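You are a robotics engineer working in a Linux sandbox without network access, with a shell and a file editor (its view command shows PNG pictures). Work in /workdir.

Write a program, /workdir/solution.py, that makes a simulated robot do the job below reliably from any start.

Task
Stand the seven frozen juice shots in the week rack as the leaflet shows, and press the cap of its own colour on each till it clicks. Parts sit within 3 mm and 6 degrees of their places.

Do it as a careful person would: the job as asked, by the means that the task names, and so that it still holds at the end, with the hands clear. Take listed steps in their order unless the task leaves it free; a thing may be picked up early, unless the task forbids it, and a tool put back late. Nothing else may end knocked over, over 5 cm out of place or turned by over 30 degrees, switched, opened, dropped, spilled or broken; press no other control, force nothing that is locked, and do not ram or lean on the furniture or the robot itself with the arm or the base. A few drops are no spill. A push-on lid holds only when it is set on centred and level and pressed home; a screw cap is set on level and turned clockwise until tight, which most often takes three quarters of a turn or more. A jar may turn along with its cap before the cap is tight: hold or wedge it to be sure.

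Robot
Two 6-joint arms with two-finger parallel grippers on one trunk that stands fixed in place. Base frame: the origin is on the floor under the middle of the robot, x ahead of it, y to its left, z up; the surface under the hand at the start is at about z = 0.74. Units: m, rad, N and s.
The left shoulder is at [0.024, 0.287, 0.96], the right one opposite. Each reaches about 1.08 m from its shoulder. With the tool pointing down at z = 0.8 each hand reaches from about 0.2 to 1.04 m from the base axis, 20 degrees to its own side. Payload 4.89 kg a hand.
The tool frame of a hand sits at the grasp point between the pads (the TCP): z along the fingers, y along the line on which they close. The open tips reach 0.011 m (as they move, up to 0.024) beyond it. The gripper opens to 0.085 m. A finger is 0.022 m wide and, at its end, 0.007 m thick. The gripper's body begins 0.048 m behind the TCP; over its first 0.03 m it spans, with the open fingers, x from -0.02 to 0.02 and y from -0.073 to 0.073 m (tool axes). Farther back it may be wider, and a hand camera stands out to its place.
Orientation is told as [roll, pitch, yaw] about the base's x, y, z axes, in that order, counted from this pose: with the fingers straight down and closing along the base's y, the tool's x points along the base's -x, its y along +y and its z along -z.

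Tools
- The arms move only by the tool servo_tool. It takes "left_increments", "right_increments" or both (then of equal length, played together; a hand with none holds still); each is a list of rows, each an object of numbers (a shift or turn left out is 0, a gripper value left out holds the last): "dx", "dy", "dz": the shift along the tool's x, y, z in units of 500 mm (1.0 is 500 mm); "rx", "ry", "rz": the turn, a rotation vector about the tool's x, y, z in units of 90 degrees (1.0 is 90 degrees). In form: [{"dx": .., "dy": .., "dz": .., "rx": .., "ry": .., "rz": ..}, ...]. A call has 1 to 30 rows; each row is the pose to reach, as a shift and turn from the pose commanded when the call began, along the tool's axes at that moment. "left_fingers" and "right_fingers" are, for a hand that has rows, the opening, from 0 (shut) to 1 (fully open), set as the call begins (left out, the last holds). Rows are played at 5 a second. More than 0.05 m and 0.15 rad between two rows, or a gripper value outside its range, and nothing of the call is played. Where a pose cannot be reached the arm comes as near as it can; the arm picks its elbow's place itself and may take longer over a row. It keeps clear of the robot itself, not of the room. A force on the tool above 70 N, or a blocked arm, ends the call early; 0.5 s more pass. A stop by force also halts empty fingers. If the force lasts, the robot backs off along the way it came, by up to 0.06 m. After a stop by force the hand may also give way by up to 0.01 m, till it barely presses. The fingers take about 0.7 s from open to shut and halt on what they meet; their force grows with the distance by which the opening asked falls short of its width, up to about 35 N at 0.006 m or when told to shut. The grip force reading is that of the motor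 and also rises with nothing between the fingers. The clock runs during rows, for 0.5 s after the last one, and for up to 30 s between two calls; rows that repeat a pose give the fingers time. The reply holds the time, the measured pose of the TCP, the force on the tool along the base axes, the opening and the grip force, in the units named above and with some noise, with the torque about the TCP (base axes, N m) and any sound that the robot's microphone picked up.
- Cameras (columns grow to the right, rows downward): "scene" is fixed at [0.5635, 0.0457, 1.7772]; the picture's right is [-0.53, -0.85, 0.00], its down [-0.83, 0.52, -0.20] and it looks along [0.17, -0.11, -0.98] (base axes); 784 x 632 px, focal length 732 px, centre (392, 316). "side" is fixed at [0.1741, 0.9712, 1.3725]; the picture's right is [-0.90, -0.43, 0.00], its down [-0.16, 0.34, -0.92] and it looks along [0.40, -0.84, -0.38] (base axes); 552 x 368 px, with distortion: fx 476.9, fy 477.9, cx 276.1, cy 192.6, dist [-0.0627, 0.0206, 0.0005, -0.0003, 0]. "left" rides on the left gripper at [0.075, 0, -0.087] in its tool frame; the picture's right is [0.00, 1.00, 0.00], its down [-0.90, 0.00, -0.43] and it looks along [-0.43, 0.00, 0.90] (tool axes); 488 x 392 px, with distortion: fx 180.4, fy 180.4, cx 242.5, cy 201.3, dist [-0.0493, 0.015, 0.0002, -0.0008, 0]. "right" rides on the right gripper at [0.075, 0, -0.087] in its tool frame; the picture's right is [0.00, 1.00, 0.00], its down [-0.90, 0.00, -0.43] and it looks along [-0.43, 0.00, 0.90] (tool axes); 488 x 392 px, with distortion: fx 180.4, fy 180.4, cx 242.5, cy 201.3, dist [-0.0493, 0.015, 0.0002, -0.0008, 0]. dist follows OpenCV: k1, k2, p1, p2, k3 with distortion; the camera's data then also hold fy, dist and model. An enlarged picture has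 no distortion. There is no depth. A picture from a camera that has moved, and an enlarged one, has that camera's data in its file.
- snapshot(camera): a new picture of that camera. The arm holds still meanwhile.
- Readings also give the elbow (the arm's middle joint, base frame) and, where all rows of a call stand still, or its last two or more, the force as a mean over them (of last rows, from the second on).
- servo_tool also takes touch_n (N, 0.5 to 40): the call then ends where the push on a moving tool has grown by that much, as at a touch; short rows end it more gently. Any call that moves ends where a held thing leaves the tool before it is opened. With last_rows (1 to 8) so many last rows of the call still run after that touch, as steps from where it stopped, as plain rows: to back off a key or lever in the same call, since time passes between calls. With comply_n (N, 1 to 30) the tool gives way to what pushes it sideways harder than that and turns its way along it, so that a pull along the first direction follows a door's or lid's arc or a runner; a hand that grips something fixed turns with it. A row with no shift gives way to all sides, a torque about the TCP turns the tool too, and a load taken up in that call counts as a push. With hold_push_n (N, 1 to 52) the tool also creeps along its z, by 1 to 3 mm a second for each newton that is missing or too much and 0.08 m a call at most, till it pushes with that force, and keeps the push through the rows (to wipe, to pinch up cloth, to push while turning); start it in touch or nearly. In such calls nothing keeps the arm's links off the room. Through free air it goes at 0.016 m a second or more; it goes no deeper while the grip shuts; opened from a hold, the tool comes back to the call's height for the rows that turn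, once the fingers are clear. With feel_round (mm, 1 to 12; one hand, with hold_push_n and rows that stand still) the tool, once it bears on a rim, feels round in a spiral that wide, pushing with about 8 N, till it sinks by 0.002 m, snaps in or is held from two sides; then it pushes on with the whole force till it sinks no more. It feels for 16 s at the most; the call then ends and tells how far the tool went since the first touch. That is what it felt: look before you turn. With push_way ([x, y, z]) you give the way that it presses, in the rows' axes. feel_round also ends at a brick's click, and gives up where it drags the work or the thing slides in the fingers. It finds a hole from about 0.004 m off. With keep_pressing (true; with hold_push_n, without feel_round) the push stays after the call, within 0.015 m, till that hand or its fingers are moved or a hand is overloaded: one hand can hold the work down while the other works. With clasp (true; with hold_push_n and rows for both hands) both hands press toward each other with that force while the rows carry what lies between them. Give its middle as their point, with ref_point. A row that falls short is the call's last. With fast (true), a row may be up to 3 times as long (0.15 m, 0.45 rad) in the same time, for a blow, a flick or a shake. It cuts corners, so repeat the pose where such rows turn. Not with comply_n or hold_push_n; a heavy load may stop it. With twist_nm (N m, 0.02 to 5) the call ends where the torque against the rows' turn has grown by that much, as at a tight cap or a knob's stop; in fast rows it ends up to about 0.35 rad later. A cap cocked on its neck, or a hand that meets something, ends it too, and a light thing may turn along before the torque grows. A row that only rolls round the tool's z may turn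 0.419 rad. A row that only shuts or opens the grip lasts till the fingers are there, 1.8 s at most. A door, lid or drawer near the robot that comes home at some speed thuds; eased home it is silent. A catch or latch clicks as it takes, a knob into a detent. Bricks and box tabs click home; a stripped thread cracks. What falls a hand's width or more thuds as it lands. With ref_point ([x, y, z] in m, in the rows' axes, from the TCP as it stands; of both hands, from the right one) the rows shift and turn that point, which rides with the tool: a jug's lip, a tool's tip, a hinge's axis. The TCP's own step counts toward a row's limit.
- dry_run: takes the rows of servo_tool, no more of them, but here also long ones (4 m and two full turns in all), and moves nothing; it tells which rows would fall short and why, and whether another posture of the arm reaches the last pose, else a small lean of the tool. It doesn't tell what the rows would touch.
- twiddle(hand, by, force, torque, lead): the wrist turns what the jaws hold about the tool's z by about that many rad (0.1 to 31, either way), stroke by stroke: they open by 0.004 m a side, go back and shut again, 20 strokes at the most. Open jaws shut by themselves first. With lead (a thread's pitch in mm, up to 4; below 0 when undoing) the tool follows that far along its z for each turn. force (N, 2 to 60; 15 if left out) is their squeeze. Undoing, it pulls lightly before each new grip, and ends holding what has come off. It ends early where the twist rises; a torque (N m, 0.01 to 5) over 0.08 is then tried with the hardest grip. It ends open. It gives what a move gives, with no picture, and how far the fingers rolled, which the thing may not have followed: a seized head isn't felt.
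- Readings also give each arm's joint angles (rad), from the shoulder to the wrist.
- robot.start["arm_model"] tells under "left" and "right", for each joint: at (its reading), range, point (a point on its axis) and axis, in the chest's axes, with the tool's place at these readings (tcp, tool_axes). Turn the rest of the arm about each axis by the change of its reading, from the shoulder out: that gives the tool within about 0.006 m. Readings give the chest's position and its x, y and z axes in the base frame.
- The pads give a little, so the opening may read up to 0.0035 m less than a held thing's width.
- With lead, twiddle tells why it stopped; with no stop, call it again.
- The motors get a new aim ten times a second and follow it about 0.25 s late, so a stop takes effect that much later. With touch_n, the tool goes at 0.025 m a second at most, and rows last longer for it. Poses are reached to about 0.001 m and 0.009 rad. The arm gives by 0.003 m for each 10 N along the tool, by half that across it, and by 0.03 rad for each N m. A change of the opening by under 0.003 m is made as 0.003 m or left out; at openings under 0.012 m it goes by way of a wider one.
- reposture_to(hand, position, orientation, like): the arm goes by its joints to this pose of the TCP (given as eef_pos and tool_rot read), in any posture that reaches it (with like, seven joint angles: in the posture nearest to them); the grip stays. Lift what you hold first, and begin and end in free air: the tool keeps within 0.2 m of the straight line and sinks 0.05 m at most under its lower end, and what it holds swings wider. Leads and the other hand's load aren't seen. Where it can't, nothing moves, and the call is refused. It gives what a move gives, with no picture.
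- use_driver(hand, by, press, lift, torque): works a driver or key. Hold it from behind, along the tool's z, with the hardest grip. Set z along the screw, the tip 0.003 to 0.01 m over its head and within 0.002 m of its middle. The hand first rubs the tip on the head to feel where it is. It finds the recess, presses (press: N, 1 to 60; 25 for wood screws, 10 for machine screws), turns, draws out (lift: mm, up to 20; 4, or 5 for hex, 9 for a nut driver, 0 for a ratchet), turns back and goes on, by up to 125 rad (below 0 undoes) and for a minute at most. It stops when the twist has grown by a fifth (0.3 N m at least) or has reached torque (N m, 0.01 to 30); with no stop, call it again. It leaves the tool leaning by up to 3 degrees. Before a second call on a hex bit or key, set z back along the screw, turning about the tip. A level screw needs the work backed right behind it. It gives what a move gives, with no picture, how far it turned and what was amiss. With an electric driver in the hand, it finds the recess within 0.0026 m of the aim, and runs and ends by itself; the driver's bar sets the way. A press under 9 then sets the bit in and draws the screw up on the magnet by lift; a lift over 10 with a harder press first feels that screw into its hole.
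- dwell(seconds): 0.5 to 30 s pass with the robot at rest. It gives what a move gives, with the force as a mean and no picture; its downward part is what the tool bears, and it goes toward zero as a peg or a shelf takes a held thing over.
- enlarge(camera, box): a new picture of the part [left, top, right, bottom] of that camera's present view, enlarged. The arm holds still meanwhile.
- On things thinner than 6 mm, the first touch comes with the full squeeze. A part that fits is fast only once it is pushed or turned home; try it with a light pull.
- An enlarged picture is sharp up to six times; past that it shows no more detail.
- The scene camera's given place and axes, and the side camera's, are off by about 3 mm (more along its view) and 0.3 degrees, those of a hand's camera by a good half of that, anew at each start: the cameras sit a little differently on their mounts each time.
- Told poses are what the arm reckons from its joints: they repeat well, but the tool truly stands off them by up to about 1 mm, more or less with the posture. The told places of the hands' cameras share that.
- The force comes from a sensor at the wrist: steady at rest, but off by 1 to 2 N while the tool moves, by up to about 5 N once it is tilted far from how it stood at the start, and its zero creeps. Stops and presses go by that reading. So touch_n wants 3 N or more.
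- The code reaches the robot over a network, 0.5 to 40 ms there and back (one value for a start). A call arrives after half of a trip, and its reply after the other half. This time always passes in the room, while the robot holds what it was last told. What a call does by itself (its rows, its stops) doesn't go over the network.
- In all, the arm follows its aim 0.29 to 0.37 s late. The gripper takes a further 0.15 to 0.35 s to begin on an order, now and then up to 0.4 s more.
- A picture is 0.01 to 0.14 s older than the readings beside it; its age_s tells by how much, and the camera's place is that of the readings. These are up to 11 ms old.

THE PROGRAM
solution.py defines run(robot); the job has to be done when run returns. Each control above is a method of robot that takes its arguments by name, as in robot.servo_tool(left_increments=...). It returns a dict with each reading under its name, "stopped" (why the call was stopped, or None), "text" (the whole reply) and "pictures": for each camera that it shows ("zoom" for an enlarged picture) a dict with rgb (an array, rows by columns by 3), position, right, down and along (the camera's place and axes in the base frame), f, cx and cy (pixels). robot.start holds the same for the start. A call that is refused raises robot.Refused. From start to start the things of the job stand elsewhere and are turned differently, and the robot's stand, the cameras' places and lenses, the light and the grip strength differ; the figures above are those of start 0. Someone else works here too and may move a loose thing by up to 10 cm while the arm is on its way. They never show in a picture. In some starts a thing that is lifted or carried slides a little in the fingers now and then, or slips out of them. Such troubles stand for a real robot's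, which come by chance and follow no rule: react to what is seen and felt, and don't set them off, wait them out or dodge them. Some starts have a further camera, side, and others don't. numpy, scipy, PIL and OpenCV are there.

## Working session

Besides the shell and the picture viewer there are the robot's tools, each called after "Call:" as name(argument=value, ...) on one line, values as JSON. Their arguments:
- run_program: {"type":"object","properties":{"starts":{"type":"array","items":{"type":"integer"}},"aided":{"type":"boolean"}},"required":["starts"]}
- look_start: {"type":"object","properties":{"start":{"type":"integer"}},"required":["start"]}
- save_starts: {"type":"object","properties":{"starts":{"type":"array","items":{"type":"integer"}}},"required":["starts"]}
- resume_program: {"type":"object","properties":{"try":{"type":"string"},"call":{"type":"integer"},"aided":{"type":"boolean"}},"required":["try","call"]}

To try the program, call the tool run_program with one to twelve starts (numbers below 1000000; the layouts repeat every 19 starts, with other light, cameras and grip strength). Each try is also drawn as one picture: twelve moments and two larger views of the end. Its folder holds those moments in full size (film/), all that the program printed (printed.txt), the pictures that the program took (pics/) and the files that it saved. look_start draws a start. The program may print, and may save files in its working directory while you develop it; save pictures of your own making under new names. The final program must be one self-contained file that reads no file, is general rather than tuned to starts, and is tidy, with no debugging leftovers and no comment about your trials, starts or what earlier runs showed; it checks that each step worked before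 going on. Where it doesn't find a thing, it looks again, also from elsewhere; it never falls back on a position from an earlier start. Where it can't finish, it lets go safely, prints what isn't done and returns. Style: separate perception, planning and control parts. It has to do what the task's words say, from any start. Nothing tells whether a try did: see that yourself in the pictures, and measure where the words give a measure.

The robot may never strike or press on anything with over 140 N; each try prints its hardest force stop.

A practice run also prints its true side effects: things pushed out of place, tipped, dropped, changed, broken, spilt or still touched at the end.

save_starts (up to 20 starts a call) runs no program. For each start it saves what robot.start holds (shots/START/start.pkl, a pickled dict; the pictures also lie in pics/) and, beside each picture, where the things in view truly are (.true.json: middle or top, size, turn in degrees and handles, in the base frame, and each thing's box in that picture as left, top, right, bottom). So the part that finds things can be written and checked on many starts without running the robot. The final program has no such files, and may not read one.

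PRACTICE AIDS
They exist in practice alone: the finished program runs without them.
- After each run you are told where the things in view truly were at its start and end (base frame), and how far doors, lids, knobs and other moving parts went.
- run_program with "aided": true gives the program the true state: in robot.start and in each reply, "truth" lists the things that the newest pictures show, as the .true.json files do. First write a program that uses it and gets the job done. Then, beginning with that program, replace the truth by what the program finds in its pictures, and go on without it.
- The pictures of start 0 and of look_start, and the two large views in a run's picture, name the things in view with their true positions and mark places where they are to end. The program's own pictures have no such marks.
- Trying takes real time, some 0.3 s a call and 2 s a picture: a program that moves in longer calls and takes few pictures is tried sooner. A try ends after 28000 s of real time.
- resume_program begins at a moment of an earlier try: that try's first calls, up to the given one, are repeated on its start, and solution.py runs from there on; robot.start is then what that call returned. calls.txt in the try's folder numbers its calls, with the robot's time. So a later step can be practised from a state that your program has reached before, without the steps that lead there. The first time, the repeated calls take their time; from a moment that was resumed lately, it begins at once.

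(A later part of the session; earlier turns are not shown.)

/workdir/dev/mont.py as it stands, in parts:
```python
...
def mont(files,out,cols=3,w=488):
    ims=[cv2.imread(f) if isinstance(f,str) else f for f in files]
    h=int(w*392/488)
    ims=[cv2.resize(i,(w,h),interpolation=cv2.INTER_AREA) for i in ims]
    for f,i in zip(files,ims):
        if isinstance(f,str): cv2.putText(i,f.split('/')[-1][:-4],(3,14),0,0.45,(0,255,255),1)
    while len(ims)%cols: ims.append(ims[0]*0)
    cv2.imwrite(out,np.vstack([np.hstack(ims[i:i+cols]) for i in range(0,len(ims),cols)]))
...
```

Call:
run_program(starts=[0,1,6,15], aided=true)

```text
start 0: the program ran to its end; ended at 501 s after 281 calls; force stops 0; side effects: none; picture: runs/007_start0/film.png
truly, at the start (base frame, m): week rack middle [0.853, -0.083, 0.755], turned -86.0 degrees; ginger shot bottle middle [0.871, 0.202, 0.781], turned -126.0 degrees; kale shot bottle middle [0.556, 0.098, 0.781], turned -90.0 degrees; beet shot bottle middle [0.809, 0.238, 0.781], turned 179.0 degrees; carrot shot bottle middle [0.697, -0.068, 0.781], turned 145.0 degrees; coconut shot bottle middle [0.744, 0.137, 0.781], turned 68.0 degrees; berry shot bottle middle [0.666, -0.004, 0.781], turned -162.0 degrees; melon shot bottle middle [0.918, 0.114, 0.781], turned -171.0 degrees; yellow bottle cap middle [0.819, -0.267, 0.748], turned 35.0 degrees; green bottle cap middle [0.612, -0.176, 0.748], turned 57.0 degrees; purple bottle cap middle [0.733, -0.259, 0.748], turned -4.0 degrees; orange bottle cap middle [0.898, -0.272, 0.748], turned -6.0 degrees; white bottle cap middle [0.538, -0.17, 0.748], turned 129.0 degrees; red bottle cap middle [0.871, -0.327, 0.748], turned -95.0 degrees; pink bottle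 cap middle [0.733, -0.163, 0.748], turned -74.0 degrees; hopper middle [0.715, 0.39, 0.766], turned -90.0 degrees
truly, at the end (base frame, m): week rack middle [0.854, -0.083, 0.755], turned -86.0 degrees; ginger shot bottle middle [0.883, 0.01, 0.789], turned -86.0 degrees; kale shot bottle middle [0.886, -0.05, 0.789], turned -87.0 degrees; beet shot bottle middle [0.891, -0.111, 0.789], turned -89.0 degrees; carrot shot bottle middle [0.895, -0.17, 0.789], turned -86.0 degrees; coconut shot bottle middle [0.826, -0.024, 0.789], turned -86.0 degrees; berry shot bottle middle [0.83, -0.085, 0.789], turned -87.0 degrees; melon shot bottle middle [0.835, -0.145, 0.789], turned -85.0 degrees; yellow bottle cap middle [0.883, 0.01, 0.825], turned 40.0 degrees; green bottle cap middle [0.886, -0.05, 0.825], turned 58.0 degrees; purple bottle cap middle [0.891, -0.111, 0.825], turned -4.0 degrees; orange bottle cap middle [0.895, -0.17, 0.825], turned -31.0 degrees; white bottle cap middle [0.826, -0.024, 0.825], turned 129.0 degrees; red bottle cap middle [0.83, -0.085, 0.825], turned -95.0 degrees; pink bottle cap middle [0.835, -0.145, 0.825], turned -74.0 degrees; hopper middle [0.715, 0.39, 0.766], turned -90.0 degrees
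0.854, -0.083, 0.755] -86.0
  white cap right tilt 0 h 0.009 yaw 35->35 cost 0.79 hole 4 t=386
    over in hand [-1.8 -0.3 18.4] tilt 0 yaw 94 w 0.0296
    near in hand [-1.3 -0.3 19. ] tilt 0 yaw 94 w 0.0296
   down 1.3 | F [-2.1 -1.  18.3] d [ 0.4 -0.3 -0.9] heard: snap
    result [0. 0. 0.] tilt 0 yaw 129.0 rack [0.854, -0.083, 0.755] -86.0
  red cap right tilt 0 h 0.009 yaw 15->15 cost 0.76 hole 5 t=416
    over in hand [ 0.8 -0.  18.5] tilt 0 yaw -110 w 0.0293
    near in hand [ 1.4  0.1 17.8] tilt 0 yaw -110 w 0.0293
   down 0.9 | F [-2.9  0.  17.9] d [ 0.2  0.  -1.2] heard: snap
    result [0. 0. 0.] tilt 0 yaw -95.0 rack [0.854, -0.083, 0.755] -86.0
  pink cap right tilt 0 h 0.009 yaw 10->10 cost 0.79 hole 6 t=444
    over in hand [-0.3  0.2 19.2] tilt 0 yaw -84 w 0.0293
    near in hand [ 0.3  0.5 18.6] tilt 0 yaw -84 w 0.0293
   rim 0.0114
   down 0.9 | F [-4.1  0.5 19.1] d [-0.2  0.1 -1.3] heard: snap
    result [0. 0. 0.] tilt 0 yaw -74.0 rack [0.854, -0.083, 0.755] -86.0
.........................................................................................................................................................................................................................................................................................................................................................................................................................................................................................................................................................................................................................................................................................................................................................................................................................................................................................................................................................................................................................................................................................................................................................................................................................................................................................................................................................................................................................................................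...................................................................................................

start 1: the program ran to its end; ended at 434 s after 246 calls; force stops 0; side effects: none; picture: runs/007_start1/film.png
truly, at the start (base frame, m): week rack middle [0.831, 0.026, 0.755], turned -87.0 degrees; ginger shot bottle middle [0.787, 0.245, 0.781], turned 43.0 degrees; kale shot bottle middle [0.682, 0.211, 0.781], turned 16.0 degrees; beet shot bottle middle [0.684, 0.063, 0.781], turned 137.0 degrees; carrot shot bottle middle [0.695, -0.165, 0.781], turned -163.0 degrees; coconut shot bottle middle [0.612, 0.016, 0.781], turned 61.0 degrees; berry shot bottle middle [0.886, 0.266, 0.781], turned 88.0 degrees; melon shot bottle middle [0.514, 0.155, 0.781], turned 121.0 degrees; yellow bottle cap middle [0.74, -0.232, 0.748], turned 59.0 degrees; green bottle cap middle [0.578, -0.048, 0.748], turned -1.0 degrees; purple bottle cap middle [0.725, -0.008, 0.748], turned -109.0 degrees; orange bottle cap middle [0.866, -0.201, 0.748], turned -18.0 degrees; white bottle cap middle [0.589, -0.203, 0.748], turned -99.0 degrees; red bottle cap middle [0.624, -0.118, 0.748], turned 39.0 degrees; pink bottle cap middle [0.809, -0.182, 0.748], turned 139.0 degrees; hopper middle [0.665, 0.44, 0.766], turned -90.0 degrees
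truly, at the end (base frame, m): week rack middle [0.831, 0.026, 0.755], turned -87.0 degrees; ginger shot bottle middle [0.861, 0.117, 0.789], turned -87.0 degrees; kale shot bottle middle [0.865, 0.057, 0.789], turned -87.0 degrees; beet shot bottle middle [0.868, -0.002, 0.789], turned -87.0 degrees; carrot shot bottle middle [0.871, -0.063, 0.789], turned -88.0 degrees; coconut shot bottle middle [0.804, 0.085, 0.789], turned -87.0 degrees; berry shot bottle middle [0.807, 0.025, 0.789], turned -86.0 degrees; melon shot bottle middle [0.809, -0.034, 0.789], turned -87.0 degrees; yellow bottle cap middle [0.861, 0.117, 0.825], turned 59.0 degrees; green bottle cap middle [0.865, 0.057, 0.825], turned 25.0 degrees; purple bottle cap middle [0.868, -0.002, 0.825], turned -133.0 degrees; orange bottle cap middle [0.871, -0.063, 0.825], turned -18.0 degrees; white bottle cap middle [0.804, 0.085, 0.825], turned -98.0 degrees; red bottle cap middle [0.807, 0.025, 0.825], turned 39.0 degrees; pink bottle cap middle [0.809, -0.034, 0.825], turned 138.0 degrees; hopper middle [0.665, 0.44, 0.766], turned -90.0 degrees
lt 0 yaw -87.0 rack [0.831, 0.026, 0.755] -87.0
  white cap left tilt 0 h 0.009 yaw -40->-40 cost 0.77 hole 4 t=332
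    over in hand [-0.  -0.2 19.3] tilt 0 yaw -59 w 0.0293
    near in hand [ 0.3 -0.3 19.7] tilt 0 yaw -59 w 0.0293
   down 1.4 | F [-2.7  0.7 19.6] d [ 0.6 -0.2 -1.2] heard: snap
    result [0. 0. 0.] tilt 0 yaw -98.0 rack [0.831, 0.026, 0.755] -87.0
  red cap left tilt 0 h 0.009 yaw -40->-40 cost 0.75 hole 5 t=362
    over in hand [-0.2  0.3 18.6] tilt 0 yaw 79 w 0.0293
    near in hand [-0.1  0.5 18.6] tilt 0 yaw 79 w 0.0293
   down 1.1 | F [-1.7  2.6 19.2] d [ 0.4 -0.4 -1.1] heard: snap
    result [0. 0. 0.] tilt 0 yaw 39.0 rack [0.831, 0.026, 0.755] -87.0
  pink cap right tilt 0 h 0.009 yaw 5->5 cost 0.88 hole 6 t=395
    over in hand [-0.9 -0.2 19. ] tilt 0 yaw 133 w 0.0293
    near in hand [-0.3  0.5 19. ] tilt 0 yaw 133 w 0.0293
   down 1.0 | F [-1.7 -2.8 18.8] d [ 0.9  0.  -1.2] heard: snap
    result [0. 0. 0.] tilt 0 yaw 138.0 rack [0.831, 0.026, 0.755] -87.0
............................................................................................................................................................................................................................................................................................................................................................................................................................................................................................................................................................................................................................................................................................................................................................................................................................................................................................................................................................................................................................................................................................................................................................................................................................................................................................................................................................................................................................................................................................................................................................

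start 6: the program ran to its end; ended at 530 s after 297 calls; force stops 0; side effects: none; picture: runs/007_start6/film.png
truly, at the start (base frame, m): week rack middle [0.904, -0.112, 0.755], turned -81.0 degrees; ginger shot bottle middle [0.701, -0.023, 0.781], turned 143.0 degrees; kale shot bottle middle [0.856, 0.223, 0.781], turned 171.0 degrees; beet shot bottle middle [0.913, 0.14, 0.781], turned -42.0 degrees; carrot shot bottle middle [0.997, 0.179, 0.781], turned 158.0 degrees; coconut shot bottle middle [0.664, 0.062, 0.781], turned -152.0 degrees; berry shot bottle middle [0.794, 0.255, 0.781], turned 168.0 degrees; melon shot bottle middle [0.783, 0.197, 0.781], turned 161.0 degrees; yellow bottle cap middle [0.875, -0.386, 0.748], turned -114.0 degrees; green bottle cap middle [0.671, -0.156, 0.748], turned 42.0 degrees; purple bottle cap middle [0.887, -0.3, 0.748], turned 125.0 degrees; orange bottle cap middle [0.748, -0.102, 0.748], turned -177.0 degrees; white bottle cap middle [0.61, -0.162, 0.748], turned 109.0 degrees; red bottle cap middle [0.784, 0.018, 0.748], turned -167.0 degrees; pink bottle cap middle [0.664, -0.095, 0.748], turned 177.0 degrees; hopper middle [0.765, 0.39, 0.766], turned -90.0 degrees
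truly, at the end (base frame, m): week rack middle [0.904, -0.112, 0.755], turned -81.0 degrees; ginger shot bottle middle [0.925, -0.017, 0.789], turned -81.0 degrees; kale shot bottle middle [0.933, -0.077, 0.789], turned -81.0 degrees; beet shot bottle middle [0.944, -0.136, 0.789], turned -81.0 degrees; carrot shot bottle middle [0.953, -0.195, 0.789], turned -81.0 degrees; coconut shot bottle middle [0.872, -0.056, 0.789], turned -81.0 degrees; berry shot bottle middle [0.881, -0.115, 0.789], turned -81.0 degrees; melon shot bottle middle [0.89, -0.174, 0.789], turned -81.0 degrees; yellow bottle cap middle [0.925, -0.017, 0.825], turned -95.0 degrees; green bottle cap middle [0.933, -0.077, 0.825], turned 7.0 degrees; purple bottle cap middle [0.944, -0.136, 0.825], turned 120.0 degrees; orange bottle cap middle [0.814, -0.076, 0.748], turned 19.0 degrees; white bottle cap middle [0.872, -0.056, 0.825], turned 109.0 degrees; red bottle cap middle [0.881, -0.115, 0.825], turned -167.0 degrees; pink bottle cap middle [0.89, -0.174, 0.825], turned 177.0 degrees; spout stopper middle [0.745, 0.492, 0.752], turned -90.0 degrees
aw -81.0 rack [0.904, -0.112, 0.755] -81.0
  white cap right tilt 0 h 0.009 yaw 30->30 cost 0.77 hole 4 t=417
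    over in hand [-0.1  0.3 18.7] tilt 0 yaw 79 w 0.0291
    near in hand [-0.7  0.2 18.6] tilt 0 yaw 79 w 0.0291
   down 1.4 | F [-2.8 -1.5 17.5] d [ 0.2  0.1 -1.4] heard: snap
    result [1. 0. 0.] tilt 0 yaw 109.0 rack [0.904, -0.112, 0.755] -81.0
  red cap right tilt 0 h 0.009 yaw 15->15 cost 0.78 hole 5 t=448
    over in hand [ 0.6  0.2 18.9] tilt 0 yaw 178 w 0.0291
    near in hand [ 0.4  0.4 18.5] tilt 0 yaw 178 w 0.0291
   down 0.9 | F [-3.3 -1.4 17.8] d [-0.1 -0.4 -1.4] heard: snap
    result [0. 1. 0.] tilt 0 yaw -167.0 rack [0.904, -0.112, 0.755] -81.0
  pink cap right tilt 0 h 0.009 yaw 35->35 cost 0.80 hole 6 t=480
    over in hand [-0.2  0.2 18.2] tilt 0 yaw 142 w 0.0296
    near in hand [-0.5 -0.1 18.4] tilt 0 yaw 142 w 0.0296
   down 1.8 | F [-1.8 -2.4 18.5] d [ 0.3  0.  -1.4] heard: snap
    result [0. 0. 0.] tilt 0 yaw 177.0 rack [0.904, -0.112, 0.755] -81.0
............................................................................................................................................................................................................................................................................................................................................................................................................................................................................................................................................................................................................................................................................................................................................................................................................................................................................................................................................................................................................................................................................................................................................................................................................................................................................................................................................................................................................................................................................................................................................................

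start 15: the program ran to its end; ended at 429 s after 253 calls; force stops 0; side effects: none; picture: runs/007_start15/film.png
truly, at the start (base frame, m): week rack middle [0.716, -0.106, 0.755], turned 92.0 degrees; ginger shot bottle middle [0.688, 0.128, 0.781], turned 86.0 degrees; kale shot bottle middle [0.575, 0.012, 0.781], turned -124.0 degrees; beet shot bottle middle [0.704, 0.215, 0.781], turned -133.0 degrees; carrot shot bottle middle [0.58, -0.076, 0.781], turned 130.0 degrees; coconut shot bottle middle [0.515, 0.141, 0.781], turned -2.0 degrees; berry shot bottle middle [0.884, 0.226, 0.781], turned -135.0 degrees; melon shot bottle middle [0.635, 0.213, 0.781], turned -55.0 degrees; yellow bottle cap middle [0.692, -0.296, 0.748], turned -139.0 degrees; green bottle cap middle [0.445, -0.272, 0.748], turned 146.0 degrees; purple bottle cap middle [0.516, -0.222, 0.748], turned 113.0 degrees; orange bottle cap middle [0.636, -0.436, 0.748], turned -4.0 degrees; white bottle cap middle [0.548, -0.152, 0.748], turned 63.0 degrees; red bottle cap middle [0.504, -0.082, 0.748], turned -171.0 degrees; pink bottle cap middle [0.603, -0.313, 0.748], turned 25.0 degrees; pulp cup middle [0.69, 0.318, 0.793], turned -90.0 degrees
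truly, at the end (base frame, m): week rack middle [0.717, -0.106, 0.755], turned 92.0 degrees; ginger shot bottle middle [0.684, -0.198, 0.789], turned 92.0 degrees; kale shot bottle middle [0.681, -0.137, 0.789], turned 93.0 degrees; beet shot bottle middle [0.681, -0.078, 0.789], turned 92.0 degrees; carrot shot bottle middle [0.678, -0.017, 0.789], turned 92.0 degrees; coconut shot bottle middle [0.743, -0.165, 0.789], turned 92.0 degrees; berry shot bottle middle [0.741, -0.105, 0.789], turned 92.0 degrees; melon shot bottle middle [0.739, -0.046, 0.789], turned 91.0 degrees; yellow bottle cap middle [0.684, -0.198, 0.825], turned -139.0 degrees; green bottle cap middle [0.681, -0.137, 0.825], turned 155.0 degrees; purple bottle cap middle [0.681, -0.078, 0.825], turned 113.0 degrees; orange bottle cap middle [0.678, -0.017, 0.825], turned -4.0 degrees; white bottle cap middle [0.743, -0.165, 0.825], turned 63.0 degrees; red bottle cap middle [0.741, -0.105, 0.825], turned -171.0 degrees; pink bottle cap middle [0.739, -0.046, 0.825], turned 25.0 degrees; hopper middle [0.565, 0.39, 0.766], turned -90.0 degrees
0 yaw 91.0 rack [0.717, -0.106, 0.755] 92.0
  white cap right tilt 0 h 0.009 yaw 25->25 cost 0.74 hole 4 t=328
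    over in hand [-1.  -0.6 18. ] tilt 0 yaw 38 w 0.0297
    near in hand [-0.9 -0.3 17.8] tilt 0 yaw 38 w 0.0297
   down 1.3 | F [-1.6 -0.6 20.4] d [ 0.2 -0.4 -1.2] heard: snap
    result [0. 0. 0.] tilt 0 yaw 63.0 rack [0.717, -0.106, 0.755] 92.0
  red cap left tilt 0 h 0.009 yaw -45->-45 cost 0.74 hole 5 t=354
    over in hand [ 2.3  0.3 20.2] tilt 0 yaw -126 w 0.0292
    near in hand [ 1.9 -0.8 20.3] tilt 0 yaw -126 w 0.0292
   down 1.2 | F [-1.7  3.3 17.3] d [-0.1  0.  -1.3] heard: snap
    result [0. 0. 0.] tilt 0 yaw -171.0 rack [0.717, -0.106, 0.755] 92.0
  pink cap right tilt 0 h 0.009 yaw 10->10 cost 0.73 hole 6 t=390
    over in hand [-1.   0.2 19.5] tilt 0 yaw 15 w 0.0297
    near in hand [-1.1 -0.9 20.2] tilt 0 yaw 15 w 0.0297
   down 1.8 | F [-3.5  0.  19.5] d [ 0.5  0.4 -1.4] heard: snap
    result [-1. -1.  0.] tilt 0 yaw 25.0 rack [0.717, -0.106, 0.755] 92.0
............................................................................................................................................................................................................................................................................................................................................................................................................................................................................................................................................................................................................................................................................................................................................................................................................................................................................................................................................................................................................................................................................................................................................................................................................................................................................................................................................................................................................................................................................................................................................................
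```

```bash
cd /workdir; ls runs; for d in runs/007*  runs/008*; do echo == $d; grep -v '^\.\.\.' $d/printed.txt | cut -c1-200; done
```

```text
002_start0
003_start0
004_start0
005_start0
006_start0
007_start0
007_start1
007_start15
007_start6
== runs/007_start0
  yellow bottle left tilt 10 h 0.049 yaw -40->0 cost 0.24 hole 0 t=11
    over in hand [ 1.5 -0.1 22.9] tilt 0 yaw -86 w 0.0348
    near in hand [ 0.8  0.6 23. ] tilt 0 yaw -86 w 0.0348
   down -0.1
    result [1.4 0.8 0. ] tilt 0 yaw -86.0 rack [0.853, -0.083, 0.755] -86.0
  green bottle right tilt 10 h 0.049 yaw 45->49 cost 0.21 hole 1 t=40
    over in hand [ 1.1 -0.4 22.4] tilt 0 yaw -136 w 0.0348
    near in hand [ 0.8 -0.4 22.3] tilt 0 yaw -136 w 0.0348
   down 0.3
    result [0.2 0.6 0. ] tilt 0 yaw -87.0 rack [0.853, -0.083, 0.755] -86.0
  staging; direct cost None
  purple bottle left tilt 0 h 0.049 yaw -70->25 cost 0.19 hole None t=67
    over in hand [-0.1  0.5 23.6] tilt 1 yaw -111 w 0.0348
   down 0.1
    result [-1.  0.  0.] tilt 0 yaw -86.0 rack [0.853, -0.083, 0.755] -86.0
  purple bottle right tilt 0 h 0.049 yaw 55->55 cost 0.05 hole 2 t=92
    over in hand [-0.3 -0.5 24.6] tilt 1 yaw -144 w 0.0345
    near in hand [-0.1 -0.6 24.2] tilt 1 yaw -144 w 0.0345
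   down 0.1
    result [-0.   0.5  0. ] tilt 0 yaw -89.0 rack [0.853, -0.083, 0.755] -86.0
  orange bottle right tilt 0 h 0.049 yaw -40->89 cost 0.31 hole 3 t=117
   STOP lift stopped in row 5 (right hand): the held thing left the tool; the commanded pose is now the measured one  [ 0.6967 -0.0688  0.8974]
   LOST [ 0.6967 -0.0688  0.8974] 0.0 
  orange bottle right tilt 0 h 0.049 yaw -35->82 cost 0.26 hole 3 t=132
    over in hand [-0.2 -0.  22.2] tilt 1 yaw -168 w 0.0345
    near in hand [-0.3  0.4 22.5] tilt 1 yaw -168 w 0.0345
   down 0.3
    result [-0.2  0.3  0. ] tilt 0 yaw -86.0 rack [0.853, -0.083, 0.755] -86.0
  yellow cap right tilt 10 h 0.010 yaw 25->30 cost 1.08 hole 0 t=158
    over in hand [ 0.1  0.1 20. ] tilt 0 yaw 10 w 0.0296
    near in hand [ 0.  -0.2 19.8] tilt 0 yaw 10 w 0.0296
   down 0.8 | F [-3.8 -1.7 18.2] d [ 0.5  0.4 -1.5] heard: snap
    result [0. 0. 0.] tilt 0 yaw 40.0 rack [0.853, -0.083, 0.755] -86.0
  green cap right tilt 10 h 0.010 yaw 30->30 cost 1.12 hole 1 t=195
   MISSED 0.0
   MOVED green bottle cap [0.612, -0.176, 0.748] -> [0.605, -0.246, 0.748] 0 at survey
  green cap right tilt 10 h 0.010 yaw 30->30 cost 1.13 hole 1 t=208
    over in hand [ 0.6 -0.5 20.4] tilt 0 yaw 28 w 0.0293
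    near in hand [ 0.4 -0.3 20.4] tilt 0 yaw 28 w 0.0293
   down 1.8 | F [-3.7 -1.1 16.9] d [ 0.2  0.2 -1.3] heard: snap
    result [0. 0. 0.] tilt 0 yaw 58.0 rack [0.854, -0.083, 0.755] -86.0
  purple cap right tilt 0 h 0.009 yaw 0->0 cost 0.79 hole 2 t=239
    over in hand [ 0.3  0.4 18.3] tilt 0 yaw -4 w 0.0293
    near in hand [ 0.3 -0.1 18.4] tilt 0 yaw -4 w 0.0293
   down 1.5 | F [-3.9 -1.  17.9] d [-0.6  0.4 -1.3] heard: snap
    result [ 1. -1.  0.] tilt 0 yaw -4.0 rack [0.854, -0.083, 0.755] -86.0
  orange cap right tilt 0 h 0.009 yaw 20->-5 cost 0.79 hole 3 t=269
    over in hand [ 0.   0.2 19.2] tilt 0 yaw -26 w 0.0293
    near in hand [ 0.4  0.3 19.2] tilt 0 yaw -26 w 0.0293
   down 1.0 | F [-3.2 -1.1 17.5] d [ 1.   0.  -1.2] heard: snap
    result [0. 0. 0.] tilt 0 yaw -31.0 rack [0.854, -0.083, 0.755] -86.0
  white bottle right tilt 0 h 0.049 yaw 140->-14 cost 0.38 hole 4 t=299
    over in hand [-0.9 -0.3 22.9] tilt 0 yaw -72 w 0.0348
    near in hand [-0.8  0.3 23.7] tilt 0 yaw -72 w 0.0348
   down 0.2
    result [0.1 0.8 0. ] tilt 0 yaw -86.0 rack [0.854, -0.083, 0.755] -86.0
  red bottle right tilt 10 h 0.049 yaw -40->36 cost 0.59 hole 5 t=328
    over in hand [ 1.   0.2 22.3] tilt 0 yaw -123 w 0.0345
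    near in hand [ 1.   0.1 22.7] tilt 0 yaw -123 w 0.0345
   down 0.0
    result [-0.1 -0.3  0. ] tilt 0 yaw -87.0 rack [0.854, -0.083, 0.755] -86.0
  pink bottle left tilt 34 h 0.049 yaw -60->25 cost 1.21 hole 6 t=353
    over in hand [ 3.9  0.3 23.5] tilt 0 yaw -111 w 0.0348
    near in hand [ 3.2  0.3 23.8] tilt 0 yaw -111 w 0.0348
   down 0.2
    result [ 0.8 -0.5  0. ] tilt 0 yaw -86.0 rack [0.854, -0.083, 0.755] -86.0
  white cap right tilt 0 h 0.009 yaw 35->35 cost 0.79 hole 4 t=386
    over in hand [-1.8 -0.3 18.4] tilt 0 yaw 94 w 0.0296
    near in hand [-1.3 -0.3 19. ] tilt 0 yaw 94 w 0.0296
   down 1.3 | F [-2.1 -1.  18.3] d [ 0.4 -0.3 -0.9] heard: snap
    result [0. 0. 0.] tilt 0 yaw 129.0 rack [0.854, -0.083, 0.755] -86.0
  red cap right tilt 0 h 0.009 yaw 15->15 cost 0.76 hole 5 t=416
    over in hand [ 0.8 -0.  18.5] tilt 0 yaw -110 w 0.0293
    near in hand [ 1.4  0.1 17.8] tilt 0 yaw -110 w 0.0293
   down 0.9 | F [-2.9  0.  17.9] d [ 0.2  0.  -1.2] heard: snap
    result [0. 0. 0.] tilt 0 yaw -95.0 rack [0.854, -0.083, 0.755] -86.0
  pink cap right tilt 0 h 0.009 yaw 10->10 cost 0.79 hole 6 t=444
    over in hand [-0.3  0.2 19.2] tilt 0 yaw -84 w 0.0293
    near in hand [ 0.3  0.5 18.6] tilt 0 yaw -84 w 0.0293
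   rim 0.0114
   down 0.9 | F [-4.1  0.5 19.1] d [-0.2  0.1 -1.3] heard: snap
    result [0. 0. 0.] tilt 0 yaw -74.0 rack [0.854, -0.083, 0.755] -86.0
== runs/007_start1
  yellow bottle left tilt 0 h 0.049 yaw 50->-80 cost 0.24 hole 0 t=10
    over in hand [ 0.4  0.1 22.1] tilt 0 yaw -7 w 0.0348
    near in hand [-0.1 -0.3 22.3] tilt 0 yaw -7 w 0.0348
   down 0.1
    result [-0.2 -0.7  0. ] tilt 0 yaw -87.0 rack [0.831, 0.026, 0.755] -87.0
  green bottle left tilt 0 h 0.049 yaw 30->-73 cost 0.15 hole 1 t=41
    over in hand [ 1.1 -0.5 22.7] tilt 0 yaw -14 w 0.0344
    near in hand [ 0.5 -0.2 22.6] tilt 0 yaw -14 w 0.0344
   down -0.3
    result [ 0.6 -0.8  0. ] tilt 0 yaw -87.0 rack [0.831, 0.026, 0.755] -87.0
  purple bottle right tilt 10 h 0.049 yaw -70->66 cost 0.60 hole 2 t=68
    over in hand [-1.  -0.  22.1] tilt 0 yaw -153 w 0.0348
    near in hand [-1.5  1.  21.8] tilt 0 yaw -153 w 0.0348
   down -0.1
    result [-0.5  1.1  0. ] tilt 0 yaw -87.0 rack [0.831, 0.026, 0.755] -87.0
  orange bottle right tilt 0 h 0.049 yaw -15->61 cost 0.09 hole 3 t=96
    over in hand [ 0.6  0.7 23.3] tilt 0 yaw -149 w 0.0344
    near in hand [ 0.8  0.7 23.7] tilt 0 yaw -149 w 0.0344
   down -0.3
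    result [ 0.3 -1.   0. ] tilt 0 yaw -88.0 rack [0.831, 0.026, 0.755] -87.0
  yellow cap left tilt 10 h 0.010 yaw -35->-35 cost 1.16 hole 0 t=120
    over in hand [-0.1 -0.1 19.9] tilt 0 yaw 94 w 0.0296
    near in hand [ 0.2  0.2 20.7] tilt 0 yaw 94 w 0.0296
   down 1.6 | F [-1.2  0.9 18.9] d [ 0.1  0.2 -1.6] heard: snap
    result [0. 0. 0.] tilt 0 yaw 59.0 rack [0.831, 0.026, 0.755] -87.0
  green cap left tilt 0 h 0.009 yaw -75->-50 cost 0.80 hole 1 t=148
    over in hand [-0.7 -0.2 17.7] tilt 1 yaw 75 w 0.0293
    near in hand [-0.9 -0.7 17.9] tilt 1 yaw 75 w 0.0293
   down 1.6 | F [-2.4  1.2 19.1] d [ 0.1  0.1 -1.6] heard: snap
    result [0. 0. 0.] tilt 0 yaw 25.0 rack [0.831, 0.026, 0.755] -87.0
  purple cap left tilt 10 h 0.010 yaw -25->-50 cost 1.14 hole 2 t=183
    over in hand [ 0.3  0.4 19.2] tilt 0 yaw -84 w 0.0293
    near in hand [-0.1  0.  19.8] tilt 0 yaw -83 w 0.0293
   down 1.4 | F [-2.8  1.4 17.5] d [ 0.3 -0.6 -1.2] heard: snap
    result [ 0. -1.  0.] tilt 0 yaw -133.0 rack [0.831, 0.026, 0.755] -87.0
  orange cap right tilt 0 h 0.009 yaw 20->20 cost 0.84 hole 3 t=216
    over in hand [ 0.4 -0.2 19.5] tilt 0 yaw -38 w 0.0296
    near in hand [ 0.3  0.7 20.5] tilt 0 yaw -38 w 0.0296
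   down 1.8 | F [-3.7 -0.9 17.5] d [ 0.2  0.  -1.2] heard: snap
    result [0. 0. 0.] tilt 0 yaw -18.0 rack [0.831, 0.026, 0.755] -87.0
  white bottle right tilt 10 h 0.049 yaw 125->-23 cost 0.53 hole 4 t=243
    over in hand [ 2.  -0.1 22.2] tilt 0 yaw -65 w 0.0348
    near in hand [ 2.1  0.1 21.5] tilt 0 yaw -64 w 0.0348
   down -0.4
    result [0.1 0.3 0. ] tilt 0 yaw -87.0 rack [0.831, 0.026, 0.755] -87.0
  red bottle left tilt 0 h 0.054 yaw 30->-145 cost 1.12 hole 5 t=273
    over in hand [-1.5  0.2 26.9] tilt 0 yaw 59 w 0.0344
    near in hand [-2.2 -0.2 26.7] tilt 0 yaw 59 w 0.0344
   down 0.1
    result [-0.   0.3  0. ] tilt 0 yaw -86.0 rack [0.831, 0.026, 0.755] -87.0
  pink bottle left tilt 10 h 0.049 yaw -115->37 cost 0.80 hole 6 t=304
    over in hand [ 1.  -0.3 23.8] tilt 1 yaw -124 w 0.0344
    near in hand [ 1.   0.9 23.2] tilt 1 yaw -124 w 0.0344
   down -0.2
    result [-1.2  1.2  0. ] tilt 0 yaw -87.0 rack [0.831, 0.026, 0.755] -87.0
  white cap left tilt 0 h 0.009 yaw -40->-40 cost 0.77 hole 4 t=332
    over in hand [-0.  -0.2 19.3] tilt 0 yaw -59 w 0.0293
    near in hand [ 0.3 -0.3 19.7] tilt 0 yaw -59 w 0.0293
   down 1.4 | F [-2.7  0.7 19.6] d [ 0.6 -0.2 -1.2] heard: snap
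    result [0. 0. 0.] tilt 0 yaw -98.0 rack [0.831, 0.026, 0.755] -87.0
  red cap left tilt 0 h 0.009 yaw -40->-40 cost 0.75 hole 5 t=362
    over in hand [-0.2  0.3 18.6] tilt 0 yaw 79 w 0.0293
    near in hand [-0.1  0.5 18.6] tilt 0 yaw 79 w 0.0293
   down 1.1 | F [-1.7  2.6 19.2] d [ 0.4 -0.4 -1.1] heard: snap
    result [0. 0. 0.] tilt 0 yaw 39.0 rack [0.831, 0.026, 0.755] -87.0
  pink cap right tilt 0 h 0.009 yaw 5->5 cost 0.88 hole 6 t=395
    over in hand [-0.9 -0.2 19. ] tilt 0 yaw 133 w 0.0293
    near in hand [-0.3  0.5 19. ] tilt 0 yaw 133 w 0.0293
   down 1.0 | F [-1.7 -2.8 18.8] d [ 0.9  0.  -1.2] heard: snap
    result [0. 0. 0.] tilt 0 yaw 138.0 rack [0.831, 0.026, 0.755] -87.0
== runs/007_start15
  yellow bottle left tilt 0 h 0.049 yaw -40->-34 cost 0.02 hole 0 t=10
    over in hand [-0.  -0.5 22.4] tilt 0 yaw 126 w 0.0343
    near in hand [ 0.4 -0.1 22.3] tilt 0 yaw 126 w 0.0343
   down -0.4
    result [ 0.8 -0.8  0. ] tilt 0 yaw 92.0 rack [0.716, -0.106, 0.755] 92.0
  green bottle right tilt 0 h 0.049 yaw 95->-49 cost 0.26 hole 1 t=38
    over in hand [-1.4 -0.1 21. ] tilt 0 yaw 142 w 0.0348
    near in hand [-1.2  0.2 20.7] tilt 0 yaw 142 w 0.0348
   down -0.2
    result [-0.1  0.2  0. ] tilt 0 yaw 93.0 rack [0.716, -0.106, 0.755] 92.0
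  purple bottle left tilt 0 h 0.049 yaw 40->-95 cost 0.20 hole 2 t=66
    over in hand [-0.5 -0.6 23.1] tilt 0 yaw -173 w 0.0348
    near in hand [-0.4 -0.3 23.1] tilt 0 yaw -173 w 0.0348
   down -0.2
    result [1.  0.2 0. ] tilt 0 yaw 92.0 rack [0.716, -0.106, 0.755] 92.0
  orange bottle left tilt 0 h 0.049 yaw -20->-58 cost 0.04 hole 3 t=92
    over in hand [-0.3 -0.1 22.4] tilt 0 yaw 149 w 0.0343
    near in hand [ 0.1 -0.6 22.6] tilt 0 yaw 150 w 0.0343
   down 0.2
    result [0.1 0.3 0. ] tilt 0 yaw 92.0 rack [0.716, -0.106, 0.755] 92.0
  yellow cap right tilt 0 h 0.009 yaw 5->5 cost 0.83 hole 0 t=114
    over in hand [-0.5 -0.7 19.6] tilt 0 yaw -144 w 0.0297
    near in hand [-1.1 -0.9 19.4] tilt 0 yaw -144 w 0.0297
   down 1.0 | F [-3.2 -0.7 20.4] d [ 1.6 -0.1 -1.3] heard: snap
    result [-1.  0.  0.] tilt 0 yaw -139.0 rack [0.717, -0.106, 0.755] 92.0
  green cap right tilt 0 h 0.009 yaw 5->5 cost 0.77 hole 1 t=139
   MISSED 0.0
   MOVED green bottle cap [0.445, -0.272, 0.748] -> [0.475, -0.188, 0.748] 0 at survey
  green cap left tilt 0 h 0.009 yaw -40->-25 cost 0.78 hole 1 t=149
    over in hand [-0.2 -0.5 18.7] tilt 0 yaw -180 w 0.0292
    near in hand [ 0.6 -0.3 18.4] tilt 0 yaw -180 w 0.0292
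   down 0.7 | F [-2.7  2.2 17.6] d [ 0.7 -0.1 -1.4] heard: snap
    result [-1.  0.  0.] tilt 0 yaw 155.0 rack [0.717, -0.106, 0.755] 92.0
  purple cap right tilt 0 h 0.009 yaw 30->30 cost 0.75 hole 2 t=183
    over in hand [-0.6  0.1 19.1] tilt 0 yaw 83 w 0.0292
    near in hand [-0.3  0.2 19.1] tilt 0 yaw 83 w 0.0292
   down 1.2 | F [-3.5  0.4 20.6] d [ 0.2  0.2 -1.6] heard: snap
    result [ 0. -1.  0.] tilt 0 yaw 113.0 rack [0.717, -0.106, 0.755] 92.0
  orange cap right tilt 0 h 0.009 yaw 0->0 cost 0.79 hole 3 t=214
    over in hand [ 0.4 -0.4 18.9] tilt 0 yaw -4 w 0.0292
    near in hand [ 0.4 -0.6 19.7] tilt 0 yaw -4 w 0.0292
   down 1.5 | F [-2.1 -1.4 19.5] d [ 0.1  0.3 -1.4] heard: snap
    result [0. 0. 0.] tilt 0 yaw -4.0 rack [0.717, -0.106, 0.755] 92.0
  white bottle left tilt 10 h 0.049 yaw -85->9 cost 0.36 hole 4 t=242
    over in hand [ 0.5  0.2 21.8] tilt 0 yaw 83 w 0.0348
    near in hand [ 0.8 -0.1 22. ] tilt 0 yaw 83 w 0.0348
   down 0.3
    result [-0.1  0.1  0. ] tilt 0 yaw 92.0 rack [0.717, -0.106, 0.755] 92.0
  red bottle left tilt 10 h 0.049 yaw -10->-143 cost 0.81 hole 5 t=269
   detour 3
    over in hand [ 1.8  0.3 22.3] tilt 1 yaw -125 w 0.0343
    near in hand [ 1.4  0.1 21.9] tilt 0 yaw -125 w 0.0343
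   down 0.1
    result [0.  0.2 0. ] tilt 0 yaw 92.0 rack [0.717, -0.106, 0.755] 92.0
  pink bottle left tilt 0 h 0.054 yaw -115->32 cost 1.03 hole 6 t=299
    over in hand [-0.1 -0.3 26.9] tilt 1 yaw 59 w 0.0348
    near in hand [-0.  -0.2 26.8] tilt 1 yaw 59 w 0.0348
   down -0.3
    result [0.1 0.2 0. ] tilt 0 yaw 91.0 rack [0.717, -0.106, 0.755] 92.0
  white cap right tilt 0 h 0.009 yaw 25->25 cost 0.74 hole 4 t=328
    over in hand [-1.  -0.6 18. ] tilt 0 yaw 38 w 0.0297
    near in hand [-0.9 -0.3 17.8] tilt 0 yaw 38 w 0.0297
   down 1.3 | F [-1.6 -0.6 20.4] d [ 0.2 -0.4 -1.2] heard: snap
    result [0. 0. 0.] tilt 0 yaw 63.0 rack [0.717, -0.106, 0.755] 92.0
  red cap left tilt 0 h 0.009 yaw -45->-45 cost 0.74 hole 5 t=354
    over in hand [ 2.3  0.3 20.2] tilt 0 yaw -126 w 0.0292
    near in hand [ 1.9 -0.8 20.3] tilt 0 yaw -126 w 0.0292
   down 1.2 | F [-1.7  3.3 17.3] d [-0.1  0.  -1.3] heard: snap
    result [0. 0. 0.] tilt 0 yaw -171.0 rack [0.717, -0.106, 0.755] 92.0
  pink cap right tilt 0 h 0.009 yaw 10->10 cost 0.73 hole 6 t=390
    over in hand [-1.   0.2 19.5] tilt 0 yaw 15 w 0.0297
    near in hand [-1.1 -0.9 20.2] tilt 0 yaw 15 w 0.0297
   down 1.8 | F [-3.5  0.  19.5] d [ 0.5  0.4 -1.4] heard: snap
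    result [-1. -1.  0.] tilt 0 yaw 25.0 rack [0.717, -0.106, 0.755] 92.0
== runs/007_start6
  yellow bottle right tilt 18 h 0.049 yaw -70->66 cost 0.72 hole 0 t=9
    over in hand [ 1.3 -0.1 22. ] tilt 1 yaw -147 w 0.0344
    near in hand [ 1.  -0.2 22. ] tilt 1 yaw -147 w 0.0344
   down 0.2
    result [0.5 0.6 0. ] tilt 0 yaw -81.0 rack [0.904, -0.112, 0.755] -81.0
  staging; direct cost None
  green bottle left tilt 0 h 0.049 yaw -40->68 cost 0.30 hole None t=43
    over in hand [-0.   0.7 22.3] tilt 0 yaw -149 w 0.0344
   down 0.2
    result [-0.  0.  0.] tilt 0 yaw -81.0 rack [0.904, -0.112, 0.755] -81.0
  green bottle right tilt 18 h 0.049 yaw 55->55 cost 0.39 hole 1 t=69
    over in hand [ 1.8 -0.4 22.2] tilt 0 yaw -136 w 0.0347
    near in hand [ 2.  -0.3 22.3] tilt 0 yaw -136 w 0.0347
   down -0.3
    result [-0.9 -0.1  0. ] tilt 0 yaw -81.0 rack [0.904, -0.112, 0.755] -81.0
  purple bottle right tilt 34 h 0.049 yaw 60->21 cost 1.22 hole 2 t=95
    over in hand [ 4.7  0.3 19.9] tilt 0 yaw -102 w 0.0344
    near in hand [ 4.9  0.7 19.5] tilt 0 yaw -102 w 0.0344
   down -0.3
    result [ 0.7 -0.8  0. ] tilt 0 yaw -81.0 rack [0.904, -0.112, 0.755] -81.0
  staging; direct cost None
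  orange bottle left tilt 18 h 0.049 yaw -35->86 cost 0.68 hole None t=119
    over in hand [ 1.1  0.2 20.4] tilt 0 yaw -167 w 0.0344
   down -0.5
    result [-0.  1.  0.] tilt 0 yaw -81.0 rack [0.904, -0.112, 0.755] -81.0
  orange bottle right tilt 10 h 0.049 yaw 60->60 cost 0.27 hole 3 t=144
   STOP lift stopped in row 5 (right hand): the held thing left the tool; the commanded pose is now the measured one  [0.6795 0.1795 0.8887]
   LOST [0.6795 0.1795 0.8887] 0.0 
   MOVED carrot shot bottle [0.68, 0.181, 0.781] -> [0.686, 0.176, 0.781] 0 at lost
  orange bottle right tilt 10 h 0.049 yaw 50->58 cost 0.26 hole 3 t=160
    over in hand [ 1.8  0.1 22.3] tilt 0 yaw -139 w 0.0347
    near in hand [ 2.1  0.  22.2] tilt 0 yaw -139 w 0.0347
   down -0.4
    result [0.4 0.4 0. ] tilt 0 yaw -81.0 rack [0.904, -0.112, 0.755] -81.0
  yellow cap right tilt 18 h 0.011 yaw 15->35 cost 1.40 hole 0 t=192
    over in hand [ 1.   0.2 20.3] tilt 0 yaw -130 w 0.0291
    near in hand [ 1.5  0.6 19.6] tilt 0 yaw -130 w 0.0291
   down 1.1 | F [-2.1 -0.4 15.6] d [ 0.3  0.  -1.5] heard: snap
    result [0. 0. 0.] tilt 0 yaw -95.0 rack [0.904, -0.112, 0.755] -81.0
  green cap right tilt 10 h 0.010 yaw 45->10 cost 1.15 hole 1 t=226
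    over in hand [ 1.   0.  18.9] tilt 0 yaw -3 w 0.0291
    near in hand [ 0.6  0.5 19.1] tilt 0 yaw -3 w 0.0291
   down 0.8 | F [-2.1 -1.2 16. ] d [ 0.3  0.3 -1.3] heard: snap
    result [0. 0. 0.] tilt 0 yaw 7.0 rack [0.904, -0.112, 0.755] -81.0
  purple cap right tilt 10 h 0.010 yaw 20->15 cost 1.09 hole 2 t=255
    over in hand [ 0.1  0.7 19.2] tilt 0 yaw 105 w 0.0291
    near in hand [ 0.6  0.1 18.6] tilt 0 yaw 105 w 0.0291
   down 1.0 | F [-3.  -0.4 15.5] d [ 0.1  0.  -1.3] heard: snap
    result [0. 0. 0.] tilt 0 yaw 120.0 rack [0.904, -0.112, 0.755] -81.0
  orange cap right tilt 10 h 0.010 yaw 25->25 cost 1.10 hole 3 t=285
   STOP lift stopped in row 6 (right hand): the held thing left the tool; the commanded pose is now the measured one  [ 0.745  -0.1025  0.8774]
   LOST [ 0.745  -0.1025  0.8774] 0.0 
   MOVED orange bottle cap [0.748, -0.102, 0.748] -> [0.814, -0.076, 0.748] 179 at lost
  FALLEN {'name': 'orange bottle cap', 'centre': [0.814, -0.076, 0.748], 'size': [0.03, 0.03, 0.016], 'yaw': 19.0, 'tilt': 180, 'foot_top_z': [0.74, 0.756]}
  white bottle right tilt 0 h 0.049 yaw -45->26 cost 0.24 hole 4 t=304
    over in hand [-0.5  0.  21.9] tilt 0 yaw -107 w 0.0347
    near in hand [-0.6  0.6 22.2] tilt 0 yaw -107 w 0.0347
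   down 0.1
    result [0.1 0.5 0. ] tilt 0 yaw -81.0 rack [0.904, -0.112, 0.755] -81.0
  staging; direct cost None
  red bottle left tilt 0 h 0.049 yaw -110->1 cost 0.33 hole None t=329
    over in hand [ 1.6 -0.6 25.3] tilt 0 yaw -80 w 0.0344
   down -0.3
    result [-0.  0.  0.] tilt 0 yaw -79.0 rack [0.904, -0.112, 0.755] -81.0
  red bottle right tilt 10 h 0.049 yaw 45->43 cost 0.41 hole 5 t=355
    over in hand [ 1.6 -0.1 21.7] tilt 0 yaw -124 w 0.0344
    near in hand [ 2.2  0.  22.5] tilt 0 yaw -124 w 0.0344
   down 0.4
    result [ 0.7 -0.2  0. ] tilt 0 yaw -81.0 rack [0.904, -0.112, 0.755] -81.0
  pink bottle right tilt 18 h 0.054 yaw 0->118 cost 1.63 hole 6 t=388
    over in hand [ 2.9 -0.4 27.8] tilt 0 yaw 161 w 0.0347
    near in hand [ 3.4 -0.3 27.1] tilt 0 yaw 162 w 0.0347
   down -0.6
    result [0.3 1.  0. ] tilt 0 yaw -81.0 rack [0.904, -0.112, 0.755] -81.0
  white cap right tilt 0 h 0.009 yaw 30->30 cost 0.77 hole 4 t=417
    over in hand [-0.1  0.3 18.7] tilt 0 yaw 79 w 0.0291
    near in hand [-0.7  0.2 18.6] tilt 0 yaw 79 w 0.0291
   down 1.4 | F [-2.8 -1.5 17.5] d [ 0.2  0.1 -1.4] heard: snap
    result [1. 0. 0.] tilt 0 yaw 109.0 rack [0.904, -0.112, 0.755] -81.0
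  red cap right tilt 0 h 0.009 yaw 15->15 cost 0.78 hole 5 t=448
    over in hand [ 0.6  0.2 18.9] tilt 0 yaw 178 w 0.0291
    near in hand [ 0.4  0.4 18.5] tilt 0 yaw 178 w 0.0291
   down 0.9 | F [-3.3 -1.4 17.8] d [-0.1 -0.4 -1.4] heard: snap
    result [0. 1. 0.] tilt 0 yaw -167.0 rack [0.904, -0.112, 0.755] -81.0
  pink cap right tilt 0 h 0.009 yaw 35->35 cost 0.80 hole 6 t=480
    over in hand [-0.2  0.2 18.2] tilt 0 yaw 142 w 0.0296
    near in hand [-0.5 -0.1 18.4] tilt 0 yaw 142 w 0.0296
   down 1.8 | F [-1.8 -2.4 18.5] d [ 0.3  0.  -1.4] heard: snap
    result [0. 0. 0.] tilt 0 yaw 177.0 rack [0.904, -0.112, 0.755] -81.0
== runs/008*grep: runs/008*/printed.txt: No such file or directory
```

```bash
cd /workdir
cat > dev/logs.py <<'EOF'
import pickle,cv2,numpy as np
def load(run):
    L=pickle.load(open(f'/workdir/runs/{run}/log.pkl','rb'))
    for e in L: e['pic']['rgb']=cv2.imdecode(e['pic']['rgb'],1)
    return L
EOF
python3 - <<'EOF'
import sys;sys.path.insert(0,'dev')
from logs import *;from mont import mont
ims=[]
A=load('007_start6');B=load('007_start15');C=load('007_start1')
def get(L,tag,part=None,k=0): return [e for e in L if e['tag']==tag and (part is None or e.get('part')==part)][k]['pic']['rgb'][...,::-1].copy()
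ims=[get(A,'fingers'),get(B,'parkview',k=1),get(A,'pick',('bottle','purple')),get(C,'pick',('bottle','white')),
 get(A,'held',('bottle','purple')),get(A,'near',('bottle','purple')),get(A,'after',('bottle','purple')),get(B,'held',('bottle','red')),
 get(A,'held',('cap','purple')),get(A,'near',('cap','purple')),get(C,'near',('cap','white')),get(A,'lost',k=3)]
mont(ims,'v/a.png',4,440)
EOF
```

```text
(no output)
```

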